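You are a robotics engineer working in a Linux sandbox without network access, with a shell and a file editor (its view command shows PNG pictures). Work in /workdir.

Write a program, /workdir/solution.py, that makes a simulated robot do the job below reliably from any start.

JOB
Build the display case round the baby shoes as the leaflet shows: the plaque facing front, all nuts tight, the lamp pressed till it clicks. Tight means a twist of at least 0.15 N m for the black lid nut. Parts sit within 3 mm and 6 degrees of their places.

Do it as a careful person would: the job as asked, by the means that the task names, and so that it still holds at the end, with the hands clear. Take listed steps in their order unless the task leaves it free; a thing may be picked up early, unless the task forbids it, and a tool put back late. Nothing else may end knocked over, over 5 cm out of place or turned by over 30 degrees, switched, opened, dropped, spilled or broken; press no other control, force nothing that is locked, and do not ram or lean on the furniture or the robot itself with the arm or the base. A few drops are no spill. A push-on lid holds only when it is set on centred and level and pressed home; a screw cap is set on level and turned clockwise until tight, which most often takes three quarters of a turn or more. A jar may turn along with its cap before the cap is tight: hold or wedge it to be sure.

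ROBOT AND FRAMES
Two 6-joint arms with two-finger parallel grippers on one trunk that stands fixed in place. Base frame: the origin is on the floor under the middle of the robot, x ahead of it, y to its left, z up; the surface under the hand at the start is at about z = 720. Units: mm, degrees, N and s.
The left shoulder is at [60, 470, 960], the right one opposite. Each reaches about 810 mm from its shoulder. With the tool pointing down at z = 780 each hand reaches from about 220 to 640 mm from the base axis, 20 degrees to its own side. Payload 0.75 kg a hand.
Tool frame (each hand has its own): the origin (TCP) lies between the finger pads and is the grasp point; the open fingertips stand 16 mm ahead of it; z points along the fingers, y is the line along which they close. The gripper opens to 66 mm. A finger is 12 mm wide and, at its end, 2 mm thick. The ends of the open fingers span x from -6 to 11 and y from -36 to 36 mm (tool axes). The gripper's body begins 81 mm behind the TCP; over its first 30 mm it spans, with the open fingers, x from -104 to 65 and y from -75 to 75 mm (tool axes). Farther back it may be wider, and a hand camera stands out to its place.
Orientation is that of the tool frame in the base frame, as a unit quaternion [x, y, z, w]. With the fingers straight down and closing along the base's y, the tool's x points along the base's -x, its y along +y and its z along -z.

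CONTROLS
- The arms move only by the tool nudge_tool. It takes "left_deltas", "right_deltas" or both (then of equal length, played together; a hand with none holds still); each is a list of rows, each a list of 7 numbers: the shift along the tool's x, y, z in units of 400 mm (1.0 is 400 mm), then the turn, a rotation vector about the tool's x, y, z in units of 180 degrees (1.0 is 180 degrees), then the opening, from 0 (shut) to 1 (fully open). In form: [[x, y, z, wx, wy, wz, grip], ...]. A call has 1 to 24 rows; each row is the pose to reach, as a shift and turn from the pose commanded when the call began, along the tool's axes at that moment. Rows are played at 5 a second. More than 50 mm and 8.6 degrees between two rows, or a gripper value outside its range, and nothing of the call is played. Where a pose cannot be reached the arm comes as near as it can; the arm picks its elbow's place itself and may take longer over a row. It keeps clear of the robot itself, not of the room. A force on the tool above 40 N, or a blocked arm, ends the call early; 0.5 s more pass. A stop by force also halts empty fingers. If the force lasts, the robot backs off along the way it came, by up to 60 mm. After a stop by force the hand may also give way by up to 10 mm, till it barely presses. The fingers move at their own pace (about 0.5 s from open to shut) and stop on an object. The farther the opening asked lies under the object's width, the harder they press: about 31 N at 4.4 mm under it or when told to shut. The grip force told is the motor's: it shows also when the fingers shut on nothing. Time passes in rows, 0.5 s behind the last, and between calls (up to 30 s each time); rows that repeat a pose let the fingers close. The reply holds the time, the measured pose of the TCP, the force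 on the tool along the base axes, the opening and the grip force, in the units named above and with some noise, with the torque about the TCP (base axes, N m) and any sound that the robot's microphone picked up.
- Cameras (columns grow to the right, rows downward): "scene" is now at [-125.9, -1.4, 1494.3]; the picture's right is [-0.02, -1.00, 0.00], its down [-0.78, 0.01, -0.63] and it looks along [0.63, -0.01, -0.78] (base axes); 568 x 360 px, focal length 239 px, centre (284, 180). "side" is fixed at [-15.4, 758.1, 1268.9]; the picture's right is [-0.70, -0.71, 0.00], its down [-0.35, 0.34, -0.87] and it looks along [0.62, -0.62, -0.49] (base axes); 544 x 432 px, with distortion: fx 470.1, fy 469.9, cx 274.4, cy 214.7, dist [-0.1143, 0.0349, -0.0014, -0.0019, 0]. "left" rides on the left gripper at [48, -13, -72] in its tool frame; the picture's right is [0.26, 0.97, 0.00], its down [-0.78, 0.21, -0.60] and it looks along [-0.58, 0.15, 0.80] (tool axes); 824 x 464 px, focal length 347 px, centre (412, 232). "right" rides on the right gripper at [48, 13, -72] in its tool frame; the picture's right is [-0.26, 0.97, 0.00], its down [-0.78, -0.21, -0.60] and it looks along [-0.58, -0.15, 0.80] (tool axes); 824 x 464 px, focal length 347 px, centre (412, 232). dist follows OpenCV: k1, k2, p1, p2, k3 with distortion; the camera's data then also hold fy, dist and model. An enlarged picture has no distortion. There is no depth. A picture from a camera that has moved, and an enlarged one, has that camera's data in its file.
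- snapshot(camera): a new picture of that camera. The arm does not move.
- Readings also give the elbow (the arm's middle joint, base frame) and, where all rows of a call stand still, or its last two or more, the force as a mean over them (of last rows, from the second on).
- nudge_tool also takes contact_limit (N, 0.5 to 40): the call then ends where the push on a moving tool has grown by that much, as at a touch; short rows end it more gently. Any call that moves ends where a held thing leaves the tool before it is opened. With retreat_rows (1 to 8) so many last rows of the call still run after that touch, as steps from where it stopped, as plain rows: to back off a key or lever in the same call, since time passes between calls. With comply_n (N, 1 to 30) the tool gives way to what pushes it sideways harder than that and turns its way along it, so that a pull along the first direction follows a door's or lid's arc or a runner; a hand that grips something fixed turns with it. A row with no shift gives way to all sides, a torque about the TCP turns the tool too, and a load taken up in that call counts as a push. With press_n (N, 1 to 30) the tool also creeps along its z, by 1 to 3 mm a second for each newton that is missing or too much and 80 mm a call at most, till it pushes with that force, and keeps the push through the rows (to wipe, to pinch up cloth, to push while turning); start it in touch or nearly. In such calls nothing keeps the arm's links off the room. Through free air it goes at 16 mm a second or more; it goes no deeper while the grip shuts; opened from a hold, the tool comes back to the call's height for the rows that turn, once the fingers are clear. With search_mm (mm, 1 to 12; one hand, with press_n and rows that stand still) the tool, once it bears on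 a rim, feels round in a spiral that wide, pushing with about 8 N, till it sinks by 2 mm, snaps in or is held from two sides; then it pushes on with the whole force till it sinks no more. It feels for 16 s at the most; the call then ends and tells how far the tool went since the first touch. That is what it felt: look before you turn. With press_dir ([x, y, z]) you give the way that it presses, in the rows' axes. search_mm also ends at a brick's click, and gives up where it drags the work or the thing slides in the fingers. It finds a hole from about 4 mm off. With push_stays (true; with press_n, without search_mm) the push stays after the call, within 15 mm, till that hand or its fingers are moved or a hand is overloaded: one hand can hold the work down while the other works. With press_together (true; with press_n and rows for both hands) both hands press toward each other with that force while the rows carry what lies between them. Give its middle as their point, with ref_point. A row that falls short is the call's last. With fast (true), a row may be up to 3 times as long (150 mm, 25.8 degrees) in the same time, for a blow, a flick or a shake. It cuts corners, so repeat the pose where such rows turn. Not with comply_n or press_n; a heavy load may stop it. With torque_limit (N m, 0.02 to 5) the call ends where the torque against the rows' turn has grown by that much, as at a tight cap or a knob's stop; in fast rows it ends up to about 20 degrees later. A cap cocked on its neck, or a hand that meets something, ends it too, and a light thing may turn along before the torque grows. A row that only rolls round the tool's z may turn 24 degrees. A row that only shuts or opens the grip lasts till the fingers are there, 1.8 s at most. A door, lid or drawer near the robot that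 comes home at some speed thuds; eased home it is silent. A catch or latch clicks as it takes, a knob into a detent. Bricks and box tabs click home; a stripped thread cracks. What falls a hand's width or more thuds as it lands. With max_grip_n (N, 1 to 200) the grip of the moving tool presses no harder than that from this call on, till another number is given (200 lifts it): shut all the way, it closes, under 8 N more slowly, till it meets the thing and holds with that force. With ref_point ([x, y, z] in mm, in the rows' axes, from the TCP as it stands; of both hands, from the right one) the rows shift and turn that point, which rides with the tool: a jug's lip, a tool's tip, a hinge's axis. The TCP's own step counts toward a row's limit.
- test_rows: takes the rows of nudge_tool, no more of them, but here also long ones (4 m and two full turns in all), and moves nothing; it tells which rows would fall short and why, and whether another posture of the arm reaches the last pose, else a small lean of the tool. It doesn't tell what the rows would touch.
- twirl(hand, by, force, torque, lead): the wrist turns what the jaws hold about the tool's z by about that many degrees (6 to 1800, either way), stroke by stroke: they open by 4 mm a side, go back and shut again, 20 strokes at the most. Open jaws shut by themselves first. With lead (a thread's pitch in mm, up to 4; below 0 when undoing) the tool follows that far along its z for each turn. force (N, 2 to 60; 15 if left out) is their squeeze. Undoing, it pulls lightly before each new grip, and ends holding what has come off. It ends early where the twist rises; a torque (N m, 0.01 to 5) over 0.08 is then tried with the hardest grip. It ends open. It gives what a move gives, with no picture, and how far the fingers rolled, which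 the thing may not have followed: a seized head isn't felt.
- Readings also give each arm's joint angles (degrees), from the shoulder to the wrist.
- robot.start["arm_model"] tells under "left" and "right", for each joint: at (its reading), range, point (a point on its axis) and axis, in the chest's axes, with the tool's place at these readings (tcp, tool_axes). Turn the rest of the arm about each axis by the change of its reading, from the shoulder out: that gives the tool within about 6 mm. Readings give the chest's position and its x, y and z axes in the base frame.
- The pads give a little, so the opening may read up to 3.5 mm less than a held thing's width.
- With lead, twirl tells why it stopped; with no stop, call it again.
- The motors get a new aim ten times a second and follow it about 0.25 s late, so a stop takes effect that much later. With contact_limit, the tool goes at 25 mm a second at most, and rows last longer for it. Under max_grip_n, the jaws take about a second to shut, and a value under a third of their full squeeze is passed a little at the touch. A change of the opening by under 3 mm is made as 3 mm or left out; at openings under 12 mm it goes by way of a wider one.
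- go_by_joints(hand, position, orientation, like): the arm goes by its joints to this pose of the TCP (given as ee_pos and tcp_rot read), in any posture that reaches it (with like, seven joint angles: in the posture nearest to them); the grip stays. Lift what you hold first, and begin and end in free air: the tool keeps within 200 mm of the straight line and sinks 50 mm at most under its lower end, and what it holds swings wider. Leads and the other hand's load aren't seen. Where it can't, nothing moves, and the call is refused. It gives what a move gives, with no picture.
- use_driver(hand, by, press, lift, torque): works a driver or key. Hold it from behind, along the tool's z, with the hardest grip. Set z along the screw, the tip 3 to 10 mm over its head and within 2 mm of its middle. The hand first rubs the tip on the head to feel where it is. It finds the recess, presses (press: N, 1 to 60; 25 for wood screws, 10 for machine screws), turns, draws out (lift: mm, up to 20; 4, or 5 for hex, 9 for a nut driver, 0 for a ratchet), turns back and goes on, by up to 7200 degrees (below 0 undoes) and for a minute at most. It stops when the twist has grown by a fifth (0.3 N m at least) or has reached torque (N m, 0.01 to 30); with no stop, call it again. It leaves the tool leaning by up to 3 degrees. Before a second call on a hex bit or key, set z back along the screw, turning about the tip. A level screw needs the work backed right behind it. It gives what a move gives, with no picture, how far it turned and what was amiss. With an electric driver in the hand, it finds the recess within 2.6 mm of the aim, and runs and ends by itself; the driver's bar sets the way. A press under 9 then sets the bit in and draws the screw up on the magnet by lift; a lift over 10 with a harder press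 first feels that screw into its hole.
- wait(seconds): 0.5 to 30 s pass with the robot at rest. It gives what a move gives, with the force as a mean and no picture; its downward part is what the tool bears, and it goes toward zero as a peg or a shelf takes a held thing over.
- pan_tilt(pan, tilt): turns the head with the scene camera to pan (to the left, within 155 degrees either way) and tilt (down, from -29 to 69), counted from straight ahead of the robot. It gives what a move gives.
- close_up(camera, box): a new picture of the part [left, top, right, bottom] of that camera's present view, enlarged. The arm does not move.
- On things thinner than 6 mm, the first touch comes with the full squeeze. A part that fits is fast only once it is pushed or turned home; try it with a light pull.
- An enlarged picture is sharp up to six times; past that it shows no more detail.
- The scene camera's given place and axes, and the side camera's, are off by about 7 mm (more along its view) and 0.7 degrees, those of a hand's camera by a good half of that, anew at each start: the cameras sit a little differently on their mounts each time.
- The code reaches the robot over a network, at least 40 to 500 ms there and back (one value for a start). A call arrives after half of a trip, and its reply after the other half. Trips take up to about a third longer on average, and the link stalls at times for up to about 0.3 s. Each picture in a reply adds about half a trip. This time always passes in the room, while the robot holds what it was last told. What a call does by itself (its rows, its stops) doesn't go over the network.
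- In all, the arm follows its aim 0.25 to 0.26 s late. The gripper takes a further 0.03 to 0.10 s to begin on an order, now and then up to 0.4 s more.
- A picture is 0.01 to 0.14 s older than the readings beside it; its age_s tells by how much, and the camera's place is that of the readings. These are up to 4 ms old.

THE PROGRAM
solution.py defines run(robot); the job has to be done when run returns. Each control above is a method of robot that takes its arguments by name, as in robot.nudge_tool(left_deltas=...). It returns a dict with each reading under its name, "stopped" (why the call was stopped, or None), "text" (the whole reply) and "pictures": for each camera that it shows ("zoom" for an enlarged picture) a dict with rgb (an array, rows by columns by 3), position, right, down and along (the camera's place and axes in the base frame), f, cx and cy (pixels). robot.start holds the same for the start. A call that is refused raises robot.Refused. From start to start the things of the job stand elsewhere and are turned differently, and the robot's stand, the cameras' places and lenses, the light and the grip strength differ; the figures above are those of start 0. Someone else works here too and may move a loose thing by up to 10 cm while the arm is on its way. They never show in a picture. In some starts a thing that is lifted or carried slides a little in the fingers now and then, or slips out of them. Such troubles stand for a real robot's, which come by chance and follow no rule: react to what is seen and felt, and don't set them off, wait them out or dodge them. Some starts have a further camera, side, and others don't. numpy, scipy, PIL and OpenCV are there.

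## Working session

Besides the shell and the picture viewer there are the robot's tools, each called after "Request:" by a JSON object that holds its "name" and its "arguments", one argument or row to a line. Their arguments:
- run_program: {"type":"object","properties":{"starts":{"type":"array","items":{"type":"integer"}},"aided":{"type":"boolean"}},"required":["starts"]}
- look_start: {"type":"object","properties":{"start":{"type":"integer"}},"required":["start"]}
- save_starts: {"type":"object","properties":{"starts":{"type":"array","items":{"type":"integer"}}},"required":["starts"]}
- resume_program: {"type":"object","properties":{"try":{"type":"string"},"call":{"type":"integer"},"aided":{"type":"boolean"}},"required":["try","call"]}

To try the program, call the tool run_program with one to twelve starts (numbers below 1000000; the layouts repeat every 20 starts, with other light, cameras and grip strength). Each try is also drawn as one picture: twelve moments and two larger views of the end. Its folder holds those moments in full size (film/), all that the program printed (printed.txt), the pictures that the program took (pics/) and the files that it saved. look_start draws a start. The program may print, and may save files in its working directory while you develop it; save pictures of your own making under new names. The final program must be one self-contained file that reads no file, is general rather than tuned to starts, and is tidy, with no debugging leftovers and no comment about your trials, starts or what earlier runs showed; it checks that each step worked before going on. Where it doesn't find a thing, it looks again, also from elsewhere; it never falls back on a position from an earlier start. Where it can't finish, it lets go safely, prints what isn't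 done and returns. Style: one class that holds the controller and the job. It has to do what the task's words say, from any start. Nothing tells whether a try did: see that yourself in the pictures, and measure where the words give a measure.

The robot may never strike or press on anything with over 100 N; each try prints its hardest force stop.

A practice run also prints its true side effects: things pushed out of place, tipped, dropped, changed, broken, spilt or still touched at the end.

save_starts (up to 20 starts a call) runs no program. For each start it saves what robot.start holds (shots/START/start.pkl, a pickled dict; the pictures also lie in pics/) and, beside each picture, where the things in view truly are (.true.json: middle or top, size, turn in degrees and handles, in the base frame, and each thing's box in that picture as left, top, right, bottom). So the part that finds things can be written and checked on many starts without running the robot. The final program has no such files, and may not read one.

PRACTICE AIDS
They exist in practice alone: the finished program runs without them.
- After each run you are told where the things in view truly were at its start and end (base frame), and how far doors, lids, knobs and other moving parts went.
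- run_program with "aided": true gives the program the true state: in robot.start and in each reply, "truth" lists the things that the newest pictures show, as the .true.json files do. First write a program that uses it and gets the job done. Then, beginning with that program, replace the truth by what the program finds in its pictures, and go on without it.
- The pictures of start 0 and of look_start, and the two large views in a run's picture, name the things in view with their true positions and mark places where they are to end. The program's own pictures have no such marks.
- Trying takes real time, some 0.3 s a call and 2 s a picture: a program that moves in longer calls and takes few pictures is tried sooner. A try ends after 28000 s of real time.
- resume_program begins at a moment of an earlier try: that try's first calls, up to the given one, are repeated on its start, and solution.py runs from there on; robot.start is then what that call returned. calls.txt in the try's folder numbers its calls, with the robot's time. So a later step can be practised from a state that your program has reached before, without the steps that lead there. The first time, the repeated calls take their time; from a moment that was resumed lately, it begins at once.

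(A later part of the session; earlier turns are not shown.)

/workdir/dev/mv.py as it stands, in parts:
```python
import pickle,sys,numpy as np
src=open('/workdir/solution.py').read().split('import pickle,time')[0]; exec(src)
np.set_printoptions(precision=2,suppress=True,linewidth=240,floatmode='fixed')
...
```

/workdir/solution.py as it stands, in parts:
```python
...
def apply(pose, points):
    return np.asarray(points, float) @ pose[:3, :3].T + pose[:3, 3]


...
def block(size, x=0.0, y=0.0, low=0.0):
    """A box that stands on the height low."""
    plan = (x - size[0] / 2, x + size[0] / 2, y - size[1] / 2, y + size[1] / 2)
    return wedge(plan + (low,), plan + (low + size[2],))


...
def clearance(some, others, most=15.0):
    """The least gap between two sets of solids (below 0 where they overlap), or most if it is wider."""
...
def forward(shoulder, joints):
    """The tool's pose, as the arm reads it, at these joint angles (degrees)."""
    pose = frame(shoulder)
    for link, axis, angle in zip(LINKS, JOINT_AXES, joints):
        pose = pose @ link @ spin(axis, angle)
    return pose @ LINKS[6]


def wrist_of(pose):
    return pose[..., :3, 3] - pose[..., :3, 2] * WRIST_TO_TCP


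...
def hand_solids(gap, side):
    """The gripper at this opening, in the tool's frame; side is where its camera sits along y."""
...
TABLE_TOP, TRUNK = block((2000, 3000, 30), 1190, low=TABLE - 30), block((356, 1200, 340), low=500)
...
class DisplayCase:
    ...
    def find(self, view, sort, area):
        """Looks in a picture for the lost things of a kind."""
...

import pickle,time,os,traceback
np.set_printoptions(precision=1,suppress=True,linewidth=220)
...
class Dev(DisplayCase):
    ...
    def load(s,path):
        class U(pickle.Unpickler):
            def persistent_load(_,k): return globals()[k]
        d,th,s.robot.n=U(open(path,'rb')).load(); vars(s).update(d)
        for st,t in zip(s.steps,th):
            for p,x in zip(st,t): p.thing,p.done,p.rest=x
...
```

```bash
cd /workdir && python3 - <<'E'
import pickle,collections,re,glob,numpy as np
src=open('/workdir/solution.py').read().split('import pickle,time')[0]; exec(src)
np.set_printoptions(precision=0,suppress=True,linewidth=240)
p=pickle.load(open('runs/019_start220/probe.pkl','rb'))
c=collections.Counter(re.sub(r'[-\d.]+','#',str(x[-1])) for x in p)
for k,v in c.most_common(12): print(v,k[:400])
bad=np.array(['body' in t for _,_,t in p]); Q=np.array([q for _,q,_ in p]); W=np.array([wrist_of(P) for P,_,_ in p])
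for P,q,t in [x for x in p if 'body' in x[2]][:60]:
    print(P[:3,3],'wrist',wrist_of(P),'q',q,'cl',round(clearance(apply(P,hand_solids(66,-1)),TRUNK,200)),'knob',apply(P,[-90,0,-140]),t[t.find('short by'):][:50])
E
```

```text
272 every row is in reach
71 left hand would fall short: row # (row #: the arm would meet the robot's body; short by # mm and # degrees; no clear posture reaches the last pose from here; it does with the tool turned by [#, #, #] degrees about the base axes)
56 left hand would fall short: row # (row #: the arm would meet the robot's body; short by # mm and # degrees; no clear posture reaches the last pose from here)
1 left hand would fall short: row # (row #: the arm would meet the robot's body; short by # mm and # degrees; another posture of the arm reaches the last pose)
[261. 294. 747.] wrist [145. 222. 893.] q [-71.  31. 138.  66.  47.  24.] cl -94 knob [117. 221. 789.] short by 129.0 mm and 14.0 degrees; no clear postu
[222. 254. 784.] wrist [ 83. 183. 908.] q [-85.  29. 133.  57.  60. -12.] cl -76 knob [103. 141. 811.] short by 114.0 mm and 25.0 degrees; no clear postu
[215. 172. 751.] wrist [113. 124. 916.] q [-81.  32. 120.  46.  49. 109.] cl -70 knob [ 87. 207. 852.] short by 82.0 mm and 17.0 degrees; no clear postur
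[296. 190. 764.] wrist [158. 155. 904.] q [-73.  33. 124.  72.  49. 119.] cl -19 knob [175. 252. 859.] short by 30.0 mm and 11.0 degrees; no clear postur
[253. 106. 778.] wrist [146. 180. 929.] q [-74.  26. 131. 112.  26.  81.] cl -49 knob [177. 238. 844.] short by 69.0 mm and 23.0 degrees; no clear postur
[229. 166. 743.] wrist [ 92. 205. 882.] q [-83.  33. 137. 103.  43.  12.] cl -104 knob [ 72. 209. 776.] short by 132.0 mm and 6.0 degrees; no clear postur
[175. 215. 774.] wrist [ 76. 153. 936.] q [-87.  26. 128.  40.  53. -18.] cl -74 knob [ 99.  89. 852.] short by 105.0 mm and 28.0 degrees; no clear postu
[257. 352. 804.] wrist [191. 232. 950.] q [-61.  19. 138.  43.  58. -11.] cl -20 knob [229. 196. 855.] short by 38.0 mm and 12.0 degrees; no clear postur
[242. 181. 801.] wrist [124. 212. 960.] q [-76.  16. 139.  82.  33.  13.] cl -23 knob [ 88. 175. 865.] short by 36.0 mm and 4.0 degrees; no clear posture
[241. 243. 711.] wrist [153. 201. 885.] q [-71.  33. 133.  62.  33. 100.] cl -67 knob [124. 283. 822.] short by 120.0 mm and 24.0 degrees; no clear postu
[258. 133. 744.] wrist [147. 160. 908.] q [-74.  31. 126.  84.  30.  53.] cl -76 knob [114. 187. 808.] short by 104.0 mm and 11.0 degrees; no clear postu
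[230. 303. 764.] wrist [161. 224. 934.] q [-68.  21. 139.  43.  43.  84.] cl -32 knob [ 97. 268. 858.] short by 60.0 mm and 9.0 degrees; no clear posture
[259. 229. 772.] wrist [100. 191. 887.] q [-82.  33. 134.  76.  57.  64.] cl -84 knob [ 98. 260. 803.] short by 105.0 mm and 19.0 degrees; no clear postu
[307. 313. 786.] wrist [191. 214. 914.] q [-63.  27. 134.  63.  56.  11.] cl -28 knob [193. 193. 808.] short by 68.0 mm and 13.0 degrees; another posture
[238. 149. 824.] wrist [142. 154. 999.] q [-75.  16. 126.  47.  39. -21.] cl -11 knob [168.  63. 948.] short by 13.0 mm and 6.0 degrees; no clear posture
[231. 266. 723.] wrist [150. 231. 902.] q [-69.  28. 140.  66.  29.  34.] cl -75 knob [ 95. 224. 809.] short by 126.0 mm and 13.0 degrees; no clear postu
[275. 174. 811.] wrist [107. 151. 916.] q [-82.  30. 126.  76.  61.  -9.] cl -62 knob [126. 100. 823.] short by 70.0 mm and 17.0 degrees; no clear postur
[278. 207. 766.] wrist [206. 187. 951.] q [-63.  23. 128.  43.  32.  60.] cl -21 knob [149. 164. 862.] short by 39.0 mm and 6.0 degrees; no clear posture
[218. 322. 731.] wrist [130. 220. 878.] q [-74.  34. 138.  50.  47.  77.] cl -79 knob [ 77. 285. 811.] short by 133.0 mm and 19.0 degrees; no clear postu
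[211.  94. 770.] wrist [114. 162. 931.] q [-80.  26. 129.  96.  25.  29.] cl -54 knob [ 71. 161. 831.] short by 85.0 mm and 8.0 degrees; no clear posture
[280. 187. 861.] wrist [ 96. 206. 937.] q [-82.  21. 139.  95.  65.  60.] cl -33 knob [130. 258. 849.] short by 34.0 mm and 11.0 degrees; no clear postur
[332. 218. 808.] wrist [194. 201. 952.] q [-64.  21. 132.  79.  42.  20.] cl -17 knob [179. 166. 851.] short by 24.0 mm and 4.0 degrees; no clear posture
[243. 253. 812.] wrist [112. 169. 936.] q [-80.  24. 131.  53.  64.  73.] cl -37 knob [ 83. 230. 852.] short by 50.0 mm and 9.0 degrees; no clear posture
[294. 145. 764.] wrist [178. 157. 926.] q [-69.  29. 124.  76.  33.   1.] cl -46 knob [157.  92. 842.] short by 65.0 mm and 14.0 degrees; no clear postur
[316. 263. 764.] wrist [199. 198. 912.] q [-63.  29. 130.  67.  47.  58.] cl -47 knob [162. 228. 815.] short by 78.0 mm and 8.0 degrees; no clear posture
[211. 133. 779.] wrist [104. 181. 940.] q [-81.  23. 134.  86.  30.  -4.] cl -44 knob [ 64. 127. 856.] short by 58.0 mm and 8.0 degrees; no clear posture
[278. 152. 781.] wrist [186. 119. 954.] q [-70.  28. 115.  44.  46.   6.] cl -22 knob [190.  47. 874.] short by 17.0 mm and 6.0 degrees; no clear posture
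[186. 179. 747.] wrist [ 79. 186. 916.] q [-86.  27. 135.  69.  34.  18.] cl -67 knob [ 36. 165. 819.] short by 111.0 mm and 8.0 degrees; no clear postur
[282. 164. 829.] wrist [143. 150. 971.] q [-76.  21. 125.  66.  49.  74.] cl -14 knob [124. 189. 873.] short by 15.0 mm and 2.0 degrees; no clear posture
[250. 161. 759.] wrist [159. 152. 937.] q [-73.  27. 124.  52.  34.  60.] cl -41 knob [106. 152. 843.] short by 67.0 mm and 6.0 degrees; no clear posture
[268.  70. 827.] wrist [125. 152. 940.] q [-78.  26. 126. 109.  41.  36.] cl -45 knob [127. 159. 832.] short by 54.0 mm and 8.0 degrees; no clear posture
[330. 119. 831.] wrist [197. 185. 964.] q [-64.  20. 128. 109.  29.   0.] cl -7 knob [170. 133. 873.] short by 4.0 mm and 1.0 degrees; no clear posture 
[234.  95. 845.] wrist [ 84. 170. 953.] q [-85.  21. 132. 101.  47.  -2.] cl -27 knob [ 70. 120. 858.] short by 33.0 mm and 5.0 degrees; no clear posture
[250. 203. 872.] wrist [ 81. 200. 979.] q [-85.  13. 138.  75.  61.  44.] cl -7 knob [ 84. 214. 872.] short by 4.0 mm and 0.0 degrees; no clear posture 
[227. 115. 821.] wrist [ 69. 162. 933.] q [-88.  25. 130.  90.  52.  61.] cl -49 knob [ 88. 205. 836.] short by 66.0 mm and 13.0 degrees; no clear postur
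[206.  24. 849.] wrist [  99.   74. 1010.] q [-84.  24. 109.  52.  40.  32.] cl -19 knob [ 59.  17. 927.] short by 8.0 mm and 1.0 degrees; no clear posture 
[188. 127. 756.] wrist [ 96. 163. 929.] q [-83.  26. 130.  72.  27.  72.] cl -73 knob [ 67. 209. 835.] short by 94.0 mm and 14.0 degrees; no clear postur
[231.  42. 775.] wrist [138.  80. 948.] q [-79.  32. 109.  52.  32.  82.] cl -32 knob [ 95. 101. 851.] short by 63.0 mm and 7.0 degrees; no clear posture
[317. 196. 800.] wrist [195. 139. 948.] q [-68.  28. 119.  57.  53.  46.] cl -27 knob [170. 132. 843.] short by 37.0 mm and 6.0 degrees; no clear posture
[316. 268. 826.] wrist [164. 208. 941.] q [-68.  21. 136.  75.  58.  53.] cl -37 knob [152. 245. 840.] short by 45.0 mm and 6.0 degrees; no clear posture
[197.  29. 835.] wrist [ 98. 107. 990.] q [-84.  22. 117.  68.  29.  86.] cl -23 knob [ 83. 139. 888.] short by 22.0 mm and 4.0 degrees; no clear posture
[322. 340. 839.] wrist [183. 237. 939.] q [-62.  20. 140.  71.  65.  38.] cl -25 knob [175. 261. 834.] short by 49.0 mm and 7.0 degrees; no clear posture
[270.  70. 840.] wrist [111. 108. 956.] q [-82.  27. 117.  83.  50.   7.] cl -23 knob [106.  52. 864.] short by 26.0 mm and 5.0 degrees; no clear posture
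[194. 290. 757.] wrist [ 73. 192. 882.] q [-87.  34. 134.  47.  59.  16.] cl -104 knob [ 61. 192. 775.] short by 151.0 mm and 19.0 degrees; no clear postu
[216. 113. 762.] wrist [113. 180. 919.] q [-80.  27. 133. 105.  27.  84.] cl -64 knob [144. 243. 837.] short by 100.0 mm and 31.0 degrees; no clear postu
[181. 137. 769.] wrist [ 84. 168. 941.] q [-85.  23. 131.  67.  31.  37.] cl -54 knob [ 34. 160. 845.] short by 75.0 mm and 5.0 degrees; no clear posture
[243. 217. 708.] wrist [141. 212. 880.] q [-73.  34. 136.  87.  30.  76.] cl -88 knob [124. 285. 802.] short by 138.0 mm and 26.0 degrees; no clear postu
[169. 248. 770.] wrist [ 97. 211. 952.] q [-82.  17. 140.  39.  38.  26.] cl -74 knob [ 54. 170. 862.] short by 92.0 mm and 14.0 degrees; no clear postur
[316.  81. 824.] wrist [155. 142. 924.] q [-74.  30. 122. 108.  47.  39.] cl -50 knob [166. 152. 817.] short by 45.0 mm and 8.0 degrees; no clear posture
[194. 159. 733.] wrist [117. 164. 918.] q [-79.  29. 129.  54.  27.  -3.] cl -71 knob [ 90.  90. 844.] short by 98.0 mm and 20.0 degrees; no clear postur
[229. 189. 748.] wrist [144. 149. 924.] q [-75.  29. 124.  44.  41.  20.] cl -55 knob [117.  99. 832.] short by 91.0 mm and 18.0 degrees; no clear postur
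[325. 351. 812.] wrist [218. 248. 945.] q [-55.  20. 138.  64.  55.  86.] cl -10 knob [174. 313. 870.] short by 16.0 mm and 3.0 degrees; no clear posture
[274. 155. 812.] wrist [125. 149. 946.] q [-79.  25. 126.  73.  50. -19.] cl -35 knob [141.  73. 870.] short by 28.0 mm and 10.0 degrees; no clear postur
[269. 230. 818.] wrist [176. 137. 968.] q [-71.  24. 120.  41.  64.  53.] cl -18 knob [140. 137. 867.] short by 25.0 mm and 5.0 degrees; no clear posture
[307. 198. 790.] wrist [196. 216. 955.] q [-62.  19. 135.  83.  27.  69.] cl -28 knob [164. 250. 857.] short by 34.0 mm and 5.0 degrees; no clear posture
[253.  85. 815.] wrist [101. 167. 915.] q [-82.  29. 130. 113.  49.  11.] cl -69 knob [ 98. 148. 809.] short by 75.0 mm and 8.0 degrees; no clear posture
[296. 252. 779.] wrist [171. 189. 922.] q [-68.  27. 131.  65.  50. 110.] cl -18 knob [159. 283. 870.] short by 29.0 mm and 9.0 degrees; no clear posture
[237. 155. 787.] wrist [136. 112. 954.] q [-78.  27. 117.  43.  51.  91.] cl -28 knob [ 92. 163. 869.] short by 33.0 mm and 5.0 degrees; no clear posture
[211. 151. 795.] wrist [ 88.  89. 940.] q [-86.  32. 113.  45.  64.  73.] cl -42 knob [ 54. 132. 847.] short by 60.0 mm and 8.0 degrees; no clear posture
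[303. 168. 789.] wrist [197. 191. 957.] q [-64.  21. 129.  74.  26.  21.] cl -20 knob [160. 139. 869.] short by 29.0 mm and 5.0 degrees; no clear posture
```

```bash
cd /workdir && cat > /tmp/fit.py <<'E'
import pickle,collections,re,glob,numpy as np
src=open('/workdir/solution.py').read().split('import pickle,time')[0]; exec(src)
np.set_printoptions(precision=0,suppress=True,linewidth=240)
D=[]
for f,side in (('016*',-1),('018*',1),('019*',1)):
    for P,q,t in pickle.load(open(glob.glob(f'runs/{f}/probe.pkl')[0],'rb')):
        if 'at its end' in t or "can't take" in t: continue
        D.append((P,side,'body' in t,t,q))
print(len(D))
def cl(P,side,obs): return clearance(apply(P,hand_solids(66,-side)),obs,80)
bad=np.array([d[2] for d in D])
for x,z in ((178,840),(185,840),(178,850),(170,850),(190,835)):
  for r,top in ((0,0),(60,1000),(75,1000),(90,1000)):
    c=np.array([cl(P,s,np.vstack([block((2*x,1200,z-500),low=500)]+([block((2*r,2*r,top-800),60,470*s,800)] if r else []))) for P,s,*_ in D])
    print(x,z,r,top,'bad top',np.sort(c[bad])[::-1][:10],'good low',np.sort(c[~bad])[:10], 'good<10',(c[~bad]<10).sum())
for q in ([-70.5,18.2,124.3,77.5,43.4,49.4],[-67,22,122.5,81,41,47],[-65.3,25.1,121.1,84.1,39.4,45.8],[-24.3,22.5,149.3,-108.3,36.1,-13.4],[-30.6,24.9,151.3,-130.4,37.1,-5.3],[-25.7,24.1,149.8,-114.7,36.4,-10.2]):
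    P=forward(np.array([60,470,960.]),q); print(P[:3,3],cl(P,1,TRUNK))
E
python3 /tmp/fit.py
```

```text
1242
178 840 0 0 bad top [51. 47. 22. 10.  7. -2. -4. -5. -5. -5.] good low [-41. -21. -20. -18. -18. -15. -14. -12. -12. -10.] good<10 131
178 840 60 1000 bad top [ 8.  7.  3. -2. -4. -5. -5. -5. -6. -7.] good low [-41. -31. -21. -21. -20. -18. -18. -15. -14. -12.] good<10 138
178 840 75 1000 bad top [ 7. -2. -4. -5. -5. -5. -6. -7. -7. -7.] good low [-46. -41. -24. -21. -20. -19. -18. -18. -17. -15.] good<10 143
178 840 90 1000 bad top [-2. -2. -4. -5. -5. -6. -6. -7. -7. -7.] good low [-60. -41. -32. -26. -22. -21. -21. -20. -19. -18.] good<10 161
185 840 0 0 bad top [47. 45. 15.  3.  3. -4. -5. -5. -7. -7.] good low [-48. -28. -25. -25. -24. -22. -18. -17. -17. -16.] good<10 163
185 840 60 1000 bad top [ 8.  3.  3. -4. -5. -5. -7. -7. -9. -9.] good low [-48. -31. -28. -25. -25. -24. -22. -21. -18. -17.] good<10 170
185 840 75 1000 bad top [  3.  -4.  -5.  -5.  -7.  -7.  -7.  -9.  -9. -10.] good low [-48. -46. -28. -25. -25. -24. -24. -22. -19. -18.] good<10 175
185 840 90 1000 bad top [ -2.  -4.  -5.  -5.  -7.  -7.  -9.  -9. -10. -11.] good low [-60. -48. -32. -28. -26. -25. -25. -24. -22. -22.] good<10 192
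178 850 0 0 bad top [47. 37. 21.  2. -2. -3. -6. -7. -7. -9.] good low [-41. -29. -22. -21. -19. -18. -18. -18. -17. -17.] good<10 180
178 850 60 1000 bad top [  8.   3.  -2.  -3.  -6.  -7.  -7.  -9. -10. -11.] good low [-41. -31. -29. -22. -21. -21. -19. -18. -18. -18.] good<10 187
178 850 75 1000 bad top [ -2.  -3.  -6.  -7.  -7.  -7.  -9. -10. -11. -11.] good low [-46. -41. -29. -24. -22. -21. -19. -19. -18. -18.] good<10 192
178 850 90 1000 bad top [ -2.  -3.  -6.  -7.  -7.  -9. -10. -11. -11. -13.] good low [-60. -41. -32. -29. -26. -22. -22. -21. -21. -19.] good<10 208
170 850 0 0 bad top [52. 37. 27.  9.  6.  2.  1.  0. -1. -2.] good low [-33. -25. -17. -16. -14. -13. -13. -13. -13. -12.] good<10 143
170 850 60 1000 bad top [ 8.  6.  3.  2.  1.  0. -1. -2. -3. -3.] good low [-33. -31. -25. -21. -17. -16. -14. -13. -13. -13.] good<10 151
170 850 75 1000 bad top [ 6.  2.  1.  0. -1. -2. -3. -3. -3. -6.] good low [-46. -33. -25. -24. -19. -17. -17. -16. -14. -13.] good<10 156
170 850 90 1000 bad top [ 6.  2.  1. -1. -2. -3. -3. -3. -6. -6.] good low [-60. -33. -32. -26. -25. -22. -21. -19. -17. -16.] good<10 174
190 835 0 0 bad top [52. 41. 15.  1.  0. -0. -0. -1. -2. -2.] good low [-52. -30. -30. -26. -22. -22. -19. -19. -18. -17.] good<10 161
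190 835 60 1000 bad top [ 8.  3.  1. -0. -0. -1. -2. -2. -4. -6.] good low [-52. -31. -30. -30. -26. -22. -22. -21. -19. -19.] good<10 168
190 835 75 1000 bad top [ 1. -0. -0. -1. -2. -2. -4. -6. -6. -7.] good low [-52. -46. -30. -30. -26. -24. -22. -22. -19. -19.] good<10 173
190 835 90 1000 bad top [ 1. -0. -0. -2. -2. -2. -4. -6. -6. -7.] good low [-60. -52. -32. -30. -30. -26. -26. -22. -22. -22.] good<10 191
[319. 139. 855.] 1.7324852154738437
[341. 140. 837.] 1.4638277391795782
[352. 138. 821.] -1.9841572841008883
[262. 256. 763.] 1.7695671680949658
[262. 244. 754.] -12.44667164246988
[262. 254. 756.] -2.677366277251508
```

```bash
cd /workdir && wc -l src/* && cat src/a_geom.py src/b_edges.py src/c_arm.py
```

```text
  144 src/a_geom.py
  191 src/b_edges.py
   77 src/c_arm.py
   82 src/d_views.py
  152 src/e_parts.py
  318 src/f_filter.py
  165 src/g_motion.py
  176 src/h_plan.py
  424 src/i_skills.py
    4 src/z_run.txt
 1733 total
"""Builds the display case round the baby shoes.

Every part, arm joint and camera is a node of one tree of frames. A Kalman filter corrects these frames
whenever a thing's edge model is fitted to a picture, and the last millimetres are found by touch.
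"""
import functools
import itertools
from types import SimpleNamespace as Record

import cv2
import numpy as np
from scipy.spatial import ConvexHull
from scipy.spatial.transform import Rotation

X, Y, Z = np.eye(3)
DEG = np.pi / 180


# ---------------------------------------------------------------- frames

def frame(position=(0, 0, 0), turn=None):
    """A 4x4 pose from a position and a rotation matrix or rotation vector."""
    pose = np.eye(4)
    pose[:3, 3] = position
    if turn is not None:
        turn = np.asarray(turn, float)
        pose[:3, :3] = turn if turn.ndim == 2 else cv2.Rodrigues(turn)[0]
    return pose


def shift(x=0.0, y=0.0, z=0.0):
    return frame((x, y, z))


def spin(axis, degrees):
    return frame(turn=np.asarray(axis) * degrees * DEG)


def inverse(pose):
    back = pose[:3, :3].T
    return frame(-back @ pose[:3, 3], back)


def apply(pose, points):
    return np.asarray(points, float) @ pose[:3, :3].T + pose[:3, 3]


def nudged(pose, step):
    """The pose shifted by step[:3] (mm) and turned by step[3:] (degrees) in its own axes."""
    return pose @ frame(step[:3], np.asarray(step[3:]) * DEG)


def step_between(a, b):
    """The step with which nudged() leads from pose a to pose b."""
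    change = inverse(a) @ b
    return np.r_[change[:3, 3], Rotation.from_matrix(change[:3, :3]).as_rotvec() / DEG]


def carried_over(pose):
    """The matrix that turns a small step of this pose into the same motion of the frame it is given in."""
    (x, y, z), turn = pose[:3, 3] * DEG, pose[:3, :3]
    rates = np.zeros((6, 6))
    rates[:3, :3] = rates[3:, 3:] = turn
    rates[:3, 3:] = np.array([[0, -z, y], [z, 0, -x], [-y, x, 0]]) @ turn
    return rates


def unit(vector):
    vector = np.asarray(vector, float)
    return vector / np.maximum(np.linalg.norm(vector, axis=-1, keepdims=True), 1e-9)


def angle_between(a, b):
    return np.arccos(np.clip(unit(a) @ unit(b), -1, 1)) / DEG


def yaw_of(pose):
    return np.arctan2(pose[1, 0] - pose[0, 1], pose[0, 0] + pose[1, 1]) / DEG


def node(parent, pose, **more):
    """A frame in the tree: pose is given in the parent's frame, and a joint may turn the frame on from there."""
    return Record(parent=parent, pose=pose, turn=np.eye(4), slot=None, **more)


def where(item):
    return np.eye(4) if item is None else where(item.parent) @ item.pose @ item.turn


def chain(item):
    """The nodes from the root to this one, each with its pose before its joint."""
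    if item is None:
        return []
    above = chain(item.parent)
    return above + [(item, above[-1][1] @ item.parent.turn @ item.pose if above else item.pose)]


# ---------------------------------------------------------------- solids

NOTHING = np.zeros((0, 8, 3))


def wedge(foot, head):
    """The eight corners of a solid between two level rectangles, each given as (x, x, y, y, z)."""
    return np.array([[[x, y, level[4]] for level in (foot, head) for y in level[2:4] for x in level[:2]]], float)


def block(size, x=0.0, y=0.0, low=0.0):
    """A box that stands on the height low."""
    plan = (x - size[0] / 2, x + size[0] / 2, y - size[1] / 2, y + size[1] / 2)
    return wedge(plan + (low,), plan + (low + size[2],))


def face_normals(solids):
    faces = np.array([[0, 2, 6, 4], [0, 1, 5, 4], [0, 1, 3, 2], [1, 3, 7, 5], [2, 3, 7, 6], [4, 5, 7, 6]])
    corners = solids[:, faces]
    return unit(np.cross(corners[:, :, 2] - corners[:, :, 0], corners[:, :, 3] - corners[:, :, 1]))


def clearance(some, others, most=15.0):
    """The least gap between two sets of solids (below 0 where they overlap), or most if it is wider."""
    apart = np.maximum(some.min(1)[:, None] - others.max(1), others.min(1) - some.max(1)[:, None]).max(2)
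    first, second = np.nonzero(apart < most)
    if len(first) == 0:
        return most
    a, b = face_normals(some)[first], face_normals(others)[second]
    skew = unit(np.cross(a[:, :, None], b[:, None, :3]).reshape(len(a), -1, 3))
    axes = np.concatenate([a, b, skew], 1).transpose(0, 2, 1)
    along_a, along_b = some[first] @ axes, others[second] @ axes
    gaps = np.maximum(along_a.min(1) - along_b.max(1), along_b.min(1) - along_a.max(1))
    return min(most, np.where(np.linalg.norm(axes, axis=1) > 0.5, gaps, -np.inf).max(1).min())


def hidden(points, solids):
    """Which points the solids hide from an eye at the origin."""
    if len(solids) == 0 or len(points) == 0:
        return np.zeros(len(points), bool)
    normals = face_normals(solids)
    extents = solids @ normals.transpose(0, 2, 1)
    along = (points - 0.8 * unit(points)) @ normals.reshape(-1, 3).T
    along = np.where(np.abs(along) < 1e-9, 1e-9, along).reshape(len(points), -1, 6)
    first, second = extents.min(1) / along, extents.max(1) / along
    enter, leave = np.minimum(first, second).max(2), np.maximum(first, second).min(2)
    return np.any((enter < leave) & (enter < 1) & (enter > 0), 1)


# ---------------------------------------------------------------- edge models

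# How a thing's colour differs from its surroundings; ANY where that is not known.
ANY, BRIGHT, DARK = np.zeros(3), np.ones(3) / 3 ** 0.5, -np.ones(3) / 3 ** 0.5
REDDISH, YELLOWISH, GREENISH = np.array([[1.2, -1.2, 0.0], [0.8, 0.4, -1.2], [-1.1, 0.2, -0.1]])
SHARP, SMOOTH, ALWAYS = range(3)


def edges(starts, ends, face_a, face_b, tone=ANY, kind=SHARP, crease=BRIGHT, weight=1.0):
    """Rows of: start, end, the two faces' normals, outline tone, tone of face a against b, kind, weight."""
    columns = [np.broadcast_to(np.asarray(c, float), (len(starts), 3))
               for c in (starts, ends, face_a, face_b, tone, crease)]
    return np.hstack(columns + [np.tile([kind, weight], (len(starts), 1))])


def rectangle(length, width, x=0.0, y=0.0):
    return np.array([[1, 1], [-1, 1], [-1, -1], [1, -1]]) * [length / 2, width / 2] + [x, y]


def circle(radius, x=0.0, y=0.0, sides=24):
    angles = np.arange(sides) * 2 * np.pi / sides
    return np.c_[np.cos(angles), np.sin(angles)] * radius + [x, y]


def loop(outline, z):
    """The corners of an anticlockwise outline, the corners after them, and the sides' outward normals."""
    corners = np.c_[outline, np.full(len(outline), float(z))]
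    following = np.roll(corners, -1, 0)
    return corners, following, unit(np.cross(following - corners, Z))


def prism(outline, low, high, tone=ANY, clear=False, weight=1.0, crease=BRIGHT):
    top, top_next, normals = loop(outline, high)
    foot, foot_next, _ = loop(outline, low)
    kind = ALWAYS if clear else SHARP
    upright = SMOOTH if len(outline) > 16 else kind
    return np.vstack([edges(top, top_next, Z, normals, tone, kind, crease, weight),
                      edges(foot, foot_next, -Z, normals, tone, kind, ANY, weight),
                      edges(foot, top, normals, np.roll(normals, 1, 0), tone, upright, ANY, weight)])


def rim(outline, z, tone=ANY, weight=1.0):
    """The upper edge of a hole or recess."""
    corners, following, normals = loop(outline, z)
    return edges(corners, following, Z, -normals, tone, weight=weight)


def border(points, facing, tone, weight=1.0):
    """A line on a surface that faces that way; what lies to the line's left has the tone."""
    points = np.asarray(points, float)
    outward = unit(np.cross(np.diff(points, axis=0), facing))
    return edges(points[:-1], points[1:], facing, unit(facing + 0.01 * outward), tone, SHARP, tone, weight)


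def patch(outline, z, tone, weight=1.0):
    """The border of a level patch of colour."""
    corners = loop(outline, z)[0]
    return border(np.vstack([corners, corners[:1]]), Z, tone, weight)


def rounded(points, tone):
    """The outline of a smooth body that is stretched over the points."""
    hull = ConvexHull(points)
    pairs = [(face, other, [k for k in corners if k in hull.simplices[other]])
             for face, corners in enumerate(hull.simplices) for other in hull.neighbors[face] if face < other]
    faces, others, ends = (np.array(column) for column in zip(*pairs))
    return edges(points[ends[:, 0]], points[ends[:, 1]], hull.equations[faces, :3], hull.equations[others, :3], tone, SMOOTH)


def project(view, points):
    """Pixels of points given in the camera's frame."""
    return points[..., :2] / np.maximum(points[..., 2:], 1.0) * view.f + view.centre


def visible_samples(view, model, pose, solids, spacing, whole=False):
    """Points along the model's visible edges; its pose and the solids are given in the camera's frame.

    With whole, those outside the picture are kept too.
    """
    eye = inverse(pose)[:3, 3]
    middle = (model[:, :3] + model[:, 3:6]) / 2
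    front_a = np.sum(unit(eye - middle) * model[:, 6:9], 1) > 0
    front_b = np.sum(unit(eye - middle) * model[:, 9:12], 1) > 0
    kind = model[:, 18]
    shown = (kind == ALWAYS) | (front_a != front_b) | (front_a & (kind == SHARP))
    model, crease = model[shown], (front_a & front_b)[shown]
    ends = apply(pose, model[:, :6].reshape(-1, 2, 3))
    length = np.linalg.norm(np.diff(project(view, ends), axis=1)[:, 0], axis=1)
    length = np.where(ends[..., 2].min(1) < 10, 800, np.minimum(length, 3000))
    counts = np.maximum(np.round(length / spacing), length > spacing / 4).astype(int)
    index = np.repeat(np.arange(len(model)), counts)
    along = (np.arange(len(index)) - np.repeat(np.cumsum(counts) - counts, counts) + 0.5) / counts[index]
    rows, crease = model[index], crease[index, None]
    direction = unit(rows[:, 3:6] - rows[:, :3])
    points = rows[:, :3] + (rows[:, 3:6] - rows[:, :3]) * along[:, None]
    seen = apply(pose, points)
    pixels = project(view, seen)
    tangents = unit(project(view, apply(pose, points + 0.1 * direction)) - pixels)
    normals = tangents[:, ::-1] * [-1, 1]
    within_a = np.cross(direction, rows[:, 6:9])
    within_a *= -np.sign(np.sum(within_a * rows[:, 9:12], 1, keepdims=True))
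    inward = np.where(crease & within_a.any(1, keepdims=True), within_a, -unit(rows[:, 6:9] + rows[:, 9:12]))
    normals *= np.sign(np.sum((project(view, apply(pose, points + 0.1 * inward)) - pixels) * normals, 1, keepdims=True))
    height, width = view.image.shape[:2]
    keep = (seen[:, 2] > 10) & (whole | np.all((pixels > 3) & (pixels < [width - 4, height - 4]), 1))
    keep[keep] = ~hidden(seen[keep], solids)
    share = np.minimum(length[index] / counts[index] / spacing, 1.0)
    return Record(points=points[keep], pixels=pixels[keep], normals=normals[keep], row=np.flatnonzero(shown)[index][keep],
                  tones=np.where(crease, rows[:, 15:18], rows[:, 12:15])[keep], weights=(rows[:, 19] * share)[keep],
                  span=np.minimum(length[index] / counts[index], spacing)[keep])


def edge_candidates(view, samples, reach, faint, keep=4):
    """For each sample the offsets along its normal of the nearby picture edges, and their worth (0 to 1)."""
    stride = 1.0 if reach > 12 else 0.5
    offsets = np.arange(-reach - 2, reach + 2.01, stride)
    tangents = samples.normals[:, ::-1] * [-1, 1] * samples.span[:, None]
    profile = 0.0
    for along in (-0.4, -0.2, 0.0, 0.2, 0.4):
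        grid = (samples.pixels + along * tangents)[:, None] + samples.normals[:, None] * offsets[None, :, None]
        profile = profile + cv2.remap(view.image, grid.astype(np.float32), None, cv2.INTER_LINEAR,
                                      borderMode=cv2.BORDER_REPLICATE).astype(np.float32) / 5
    profile = cv2.GaussianBlur(profile, (0, 1), max(0.7, reach / 25) / stride)
    slope = np.gradient(profile, stride, axis=1)
    signed = np.einsum('ijk,ik->ij', slope, samples.tones)
    strength = np.where(samples.tones.any(1)[:, None], signed, np.linalg.norm(slope, axis=2))
    before, here, after = strength[:, :-2], strength[:, 1:-1], strength[:, 2:]
    peaks = np.where((here > before) & (here >= after), np.maximum(here, 0), 0)
    best = np.argsort(-peaks, 1)[:, :keep]
    before, here, after, peaks = (np.take_along_axis(a, best, 1) for a in (before, here, after, peaks))
    refined = np.clip(0.5 * (before - after) / np.minimum(before - 2 * here + after, -1e-6), -0.5, 0.5)
    worth = peaks ** 2 / (peaks ** 2 + faint ** 2)
    return offsets[1:-1][best] + refined * stride, worth * np.sqrt(peaks / np.maximum(peaks[:, :1], 1e-6))


def fit_edges(view, model, start, doubt, solids, faint, tries=1500):
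    """Lays an edge model onto a picture. start is its expected pose in the camera's frame, doubt that pose's covariance.

    Returns the step from start, its covariance, and how much of the model's visible edges lies on edges of the picture.
    """
    root, random = np.linalg.cholesky(doubt), np.random.default_rng(0)
    x, spread = np.zeros(6), np.eye(6)
    fit = Record(step=np.zeros(6), doubt=doubt, pose=start, match=0.0, support=0.0, shown=0.0)
    size = np.ptp(model[:, :3], axis=0).max() * view.f / max(np.linalg.norm(start[:3, 3]), 100)
    for _ in range(6):
        samples = visible_samples(view, model, fit.pose, solids, np.clip(size / 14, 4, 12))
        if len(samples.points) < 4:
            break
        seen, weights = apply(fit.pose, samples.points), samples.weights
        across = np.c_[samples.normals, -np.sum(samples.normals * seen[:, :2], 1) / seen[:, 2]] * view.f / seen[:, 2:]
        across = across @ fit.pose[:3, :3]
        slopes = np.c_[across @ fit.pose[:3, :3].T @ start[:3, :3], np.cross(samples.points, across) * DEG] @ root
        sigma = np.sqrt(np.percentile(np.sum(slopes @ spread * slopes, 1), 75))
        reach = float(np.clip(np.ceil(2.5 * sigma), 4, 90))
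        offsets, worth = edge_candidates(view, samples, reach, faint, 4 if reach < 20 else 8)

        def agreement(steps, width, some=slice(None)):
            gaps = ((steps @ slopes[some].T)[..., None] - offsets[some]).astype(np.float32)
            return worth[some] * np.exp(gaps ** 2 * np.float32(-0.5 / width ** 2))

        def merit(steps, width, some=slice(None)):
            near = agreement(steps, width, some).max(-1)
            return near @ weights[some] * (weights.sum() / weights[some].sum()) - 0.5 * np.sum((x + steps) ** 2, -1)

        def settle(step, width, last):
            while True:
                for _ in range(3):
                    near = agreement(step, width)
                    near = near / (near.sum(1, keepdims=True) + 0.15) * weights[:, None] / width ** 2
                    information = slopes.T * near.sum(1) @ slopes + np.eye(6)
                    step = np.linalg.solve(information, slopes.T @ np.sum(near * offsets, 1) - x)
                if width <= last:
                    return step, information
                width = max(last, width * 0.6)

        last, seeds = max(0.7, reach / 20), np.zeros((1, 6))
        if reach > 5:
            draws = random.multivariate_normal(np.zeros(6), spread, tries)
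            some = random.permutation(len(slopes))[:100]
            seeds = np.vstack([seeds, draws[np.argsort(-merit(draws, reach / 7, some))[:6]]])
        step, information = max((settle(seed, max(reach / 6, 1.2), last) for seed in seeds), key=lambda s: merit(s[0], last * 1.3))
        x, left = x + step, np.linalg.inv(information)
        support = agreement(step, 1.0).max(1) @ weights
        fit = Record(step=root @ x, doubt=root @ left @ root.T, pose=nudged(start, root @ x), surprise=x @ x,
                     match=support / weights.sum(), support=support, shown=weights.sum())
        if reach <= 5 and np.percentile(np.abs(slopes @ step), 90) < 1.0:
            break
        spread = spread / 12 + left if reach > 14 else left
    return fit


# ---------------------------------------------------------------- arm and gripper

UPPER_ARM, FOREARM, WRIST_TO_TCP, REACH = np.array([60.0, 0.0, 300.0]), 300.0, 199.7, 594.0
LINKS = [shift(), shift(), frame(UPPER_ARM), shift(z=200), shift(z=FOREARM - 200), shift(z=70), shift(z=WRIST_TO_TCP - 70)]
JOINT_AXES = [Z, Y, Y, Z, Y, Z]
JOINT_RANGES = np.array([[-170, 170], [-100, 67], [25, 165], [-165, 165], [12, 121], [-168, 168]])
# How far each joint's seat, and last the tool's, may lie from its drawing (mm and degrees).
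SEAT_ERRORS = np.array([[12, 12, 6, 0.4, 0.4, 2.5], [1, 1, 1, 0.2, 1.2, 0.2], [0.6, 0.6, 1, 0.2, 1.2, 0.2],
                        [0.7, 0.7, 0.7, 0.2, 0.3, 3.0], [0.7, 0.7, 0.7, 0.2, 2.5, 0.2], [0.7, 0.7, 0.5, 0.2, 0.2, 3.5],
                        [0.6, 0.6, 0.6, 0.3, 0.3, 0.3]])
# What is left of the tool's error beyond these, and changes from one posture to the next.
POSTURE_ERROR = np.array([0.7, 0.7, 0.7, 0.2, 0.2, 0.2])
# How far friction lets each joint trail its aim (degrees).
FRICTION_BAND = np.array([0.24, 0.65, 0.42, 0.13, 0.08, 0.24])
# How firmly each joint's motor holds its aim (N m a degree).
STIFFNESS = np.array([1.2, 4.1, 3.9, 1.0, 2.4, 0.25])
DOWN, OPEN, STROKE_ROWS = spin(Y, 180), 66.0, 20
PAD = np.array([3.5, 0.0, 11.0])
HAND_BODY = np.vstack([wedge((-33, 33, -76, 76, -112), (-33, 33, -76, 76, -80)),
                       wedge((-106, 0, -26, 26, -172), (-106, 0, -26, 26, -100)),
                       wedge((-35, 35, -32, 32, -235), (-35, 35, -32, 32, -112))])


def forward(shoulder, joints):
    """The tool's pose, as the arm reads it, at these joint angles (degrees)."""
    pose = frame(shoulder)
    for link, axis, angle in zip(LINKS, JOINT_AXES, joints):
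        pose = pose @ link @ spin(axis, angle)
    return pose @ LINKS[6]


def wrist_of(pose):
    return pose[..., :3, 3] - pose[..., :3, 2] * WRIST_TO_TCP


def backward(shoulder, pose):
    """The joint angles, elbow up, for one tool pose or many; beyond reach the arm is stretched towards it."""
    x, y, z = (wrist_of(pose) - shoulder).T
    upper, crank = np.linalg.norm(UPPER_ARM), np.arctan2(UPPER_ARM[0], UPPER_ARM[2])
    bend = np.arccos(np.clip((x * x + y * y + z * z - upper ** 2 - FOREARM ** 2) / (2 * upper * FOREARM), -1, 1))
    heading = np.arctan2(y, x)
    lean = np.arctan2(np.hypot(x, y), z) - np.arctan2(FOREARM * np.sin(bend), upper + FOREARM * np.cos(bend))
    forearm = Rotation.from_euler('ZY', np.array([heading, lean + bend]).T).as_matrix()
    rest = np.swapaxes(forearm, -1, -2) @ pose[..., :3, :3]
    return np.array([heading, lean - crank, bend + crank, np.arctan2(rest[..., 1, 2], rest[..., 0, 2]),
                     np.arccos(np.clip(rest[..., 2, 2], -1, 1)), np.arctan2(rest[..., 2, 1], -rest[..., 2, 0])]).T / DEG


def sag(joints):
    """How far the arm's weight bends each joint (degrees)."""
    upper, fore, twist, wrist = np.array([joints[1] + 11.3, joints[1] + joints[2], joints[3], joints[4]]) * DEG
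    hand = np.sin(fore) * np.cos(wrist) + np.cos(fore) * np.sin(wrist) * np.cos(twist)
    beyond_elbow = np.sin(fore) + 0.3 * hand
    return np.array([0, 0.65 * (np.sin(upper) + beyond_elbow), 0.63 * beyond_elbow, 0, 0.23 * hand, 0])


def hand_solids(gap, side):
    """The gripper at this opening, in the tool's frame; side is where its camera sits along y."""
    inner, middle = gap / 2, 13 * side
    finger = np.vstack([wedge((-21.5, 21.5, inner + 3, inner + 25, -40), (-2.5, 10, inner, inner + 2, 16.3)),
                        wedge((-24, 24, inner + 4, inner + 25, -80), (-29, 29, inner + 3, inner + 25.5, -40))])
    camera = wedge((33, 69, middle - 13, middle + 13, -98), (43, 69, middle - 13, middle + 13, -67))
    return np.vstack([finger, finger * [1, -1, 1], camera, HAND_BODY])


def finger_edges(gap):
    """The fingers' outline as the hand's camera sees it."""
    rows = []
    for side in (1, -1):
        corners = np.array([[7.5, 0.04, 16.1], [-1.04, -0.11, 16.1], [9.1, 0.32, 16.1], [20.43, 24.84, -40], [-20.88, 5.37, -40]])
        near, far, outer, outer_root, far_root = (corners + [0, gap / 2, 0]) * [1, side, 1]
        for start, end, first, last, facing in ((outer, outer_root, 0.03, 0.7, side), (far, far_root, 0.03, 0.9, -side),
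                                                (near, far, 0.1, 0.9, -side)):
            rows.append(edges([start + (end - start) * first], [start + (end - start) * last], facing * Y, facing * Y, DARK, ALWAYS, DARK))
    return np.vstack(rows)
```

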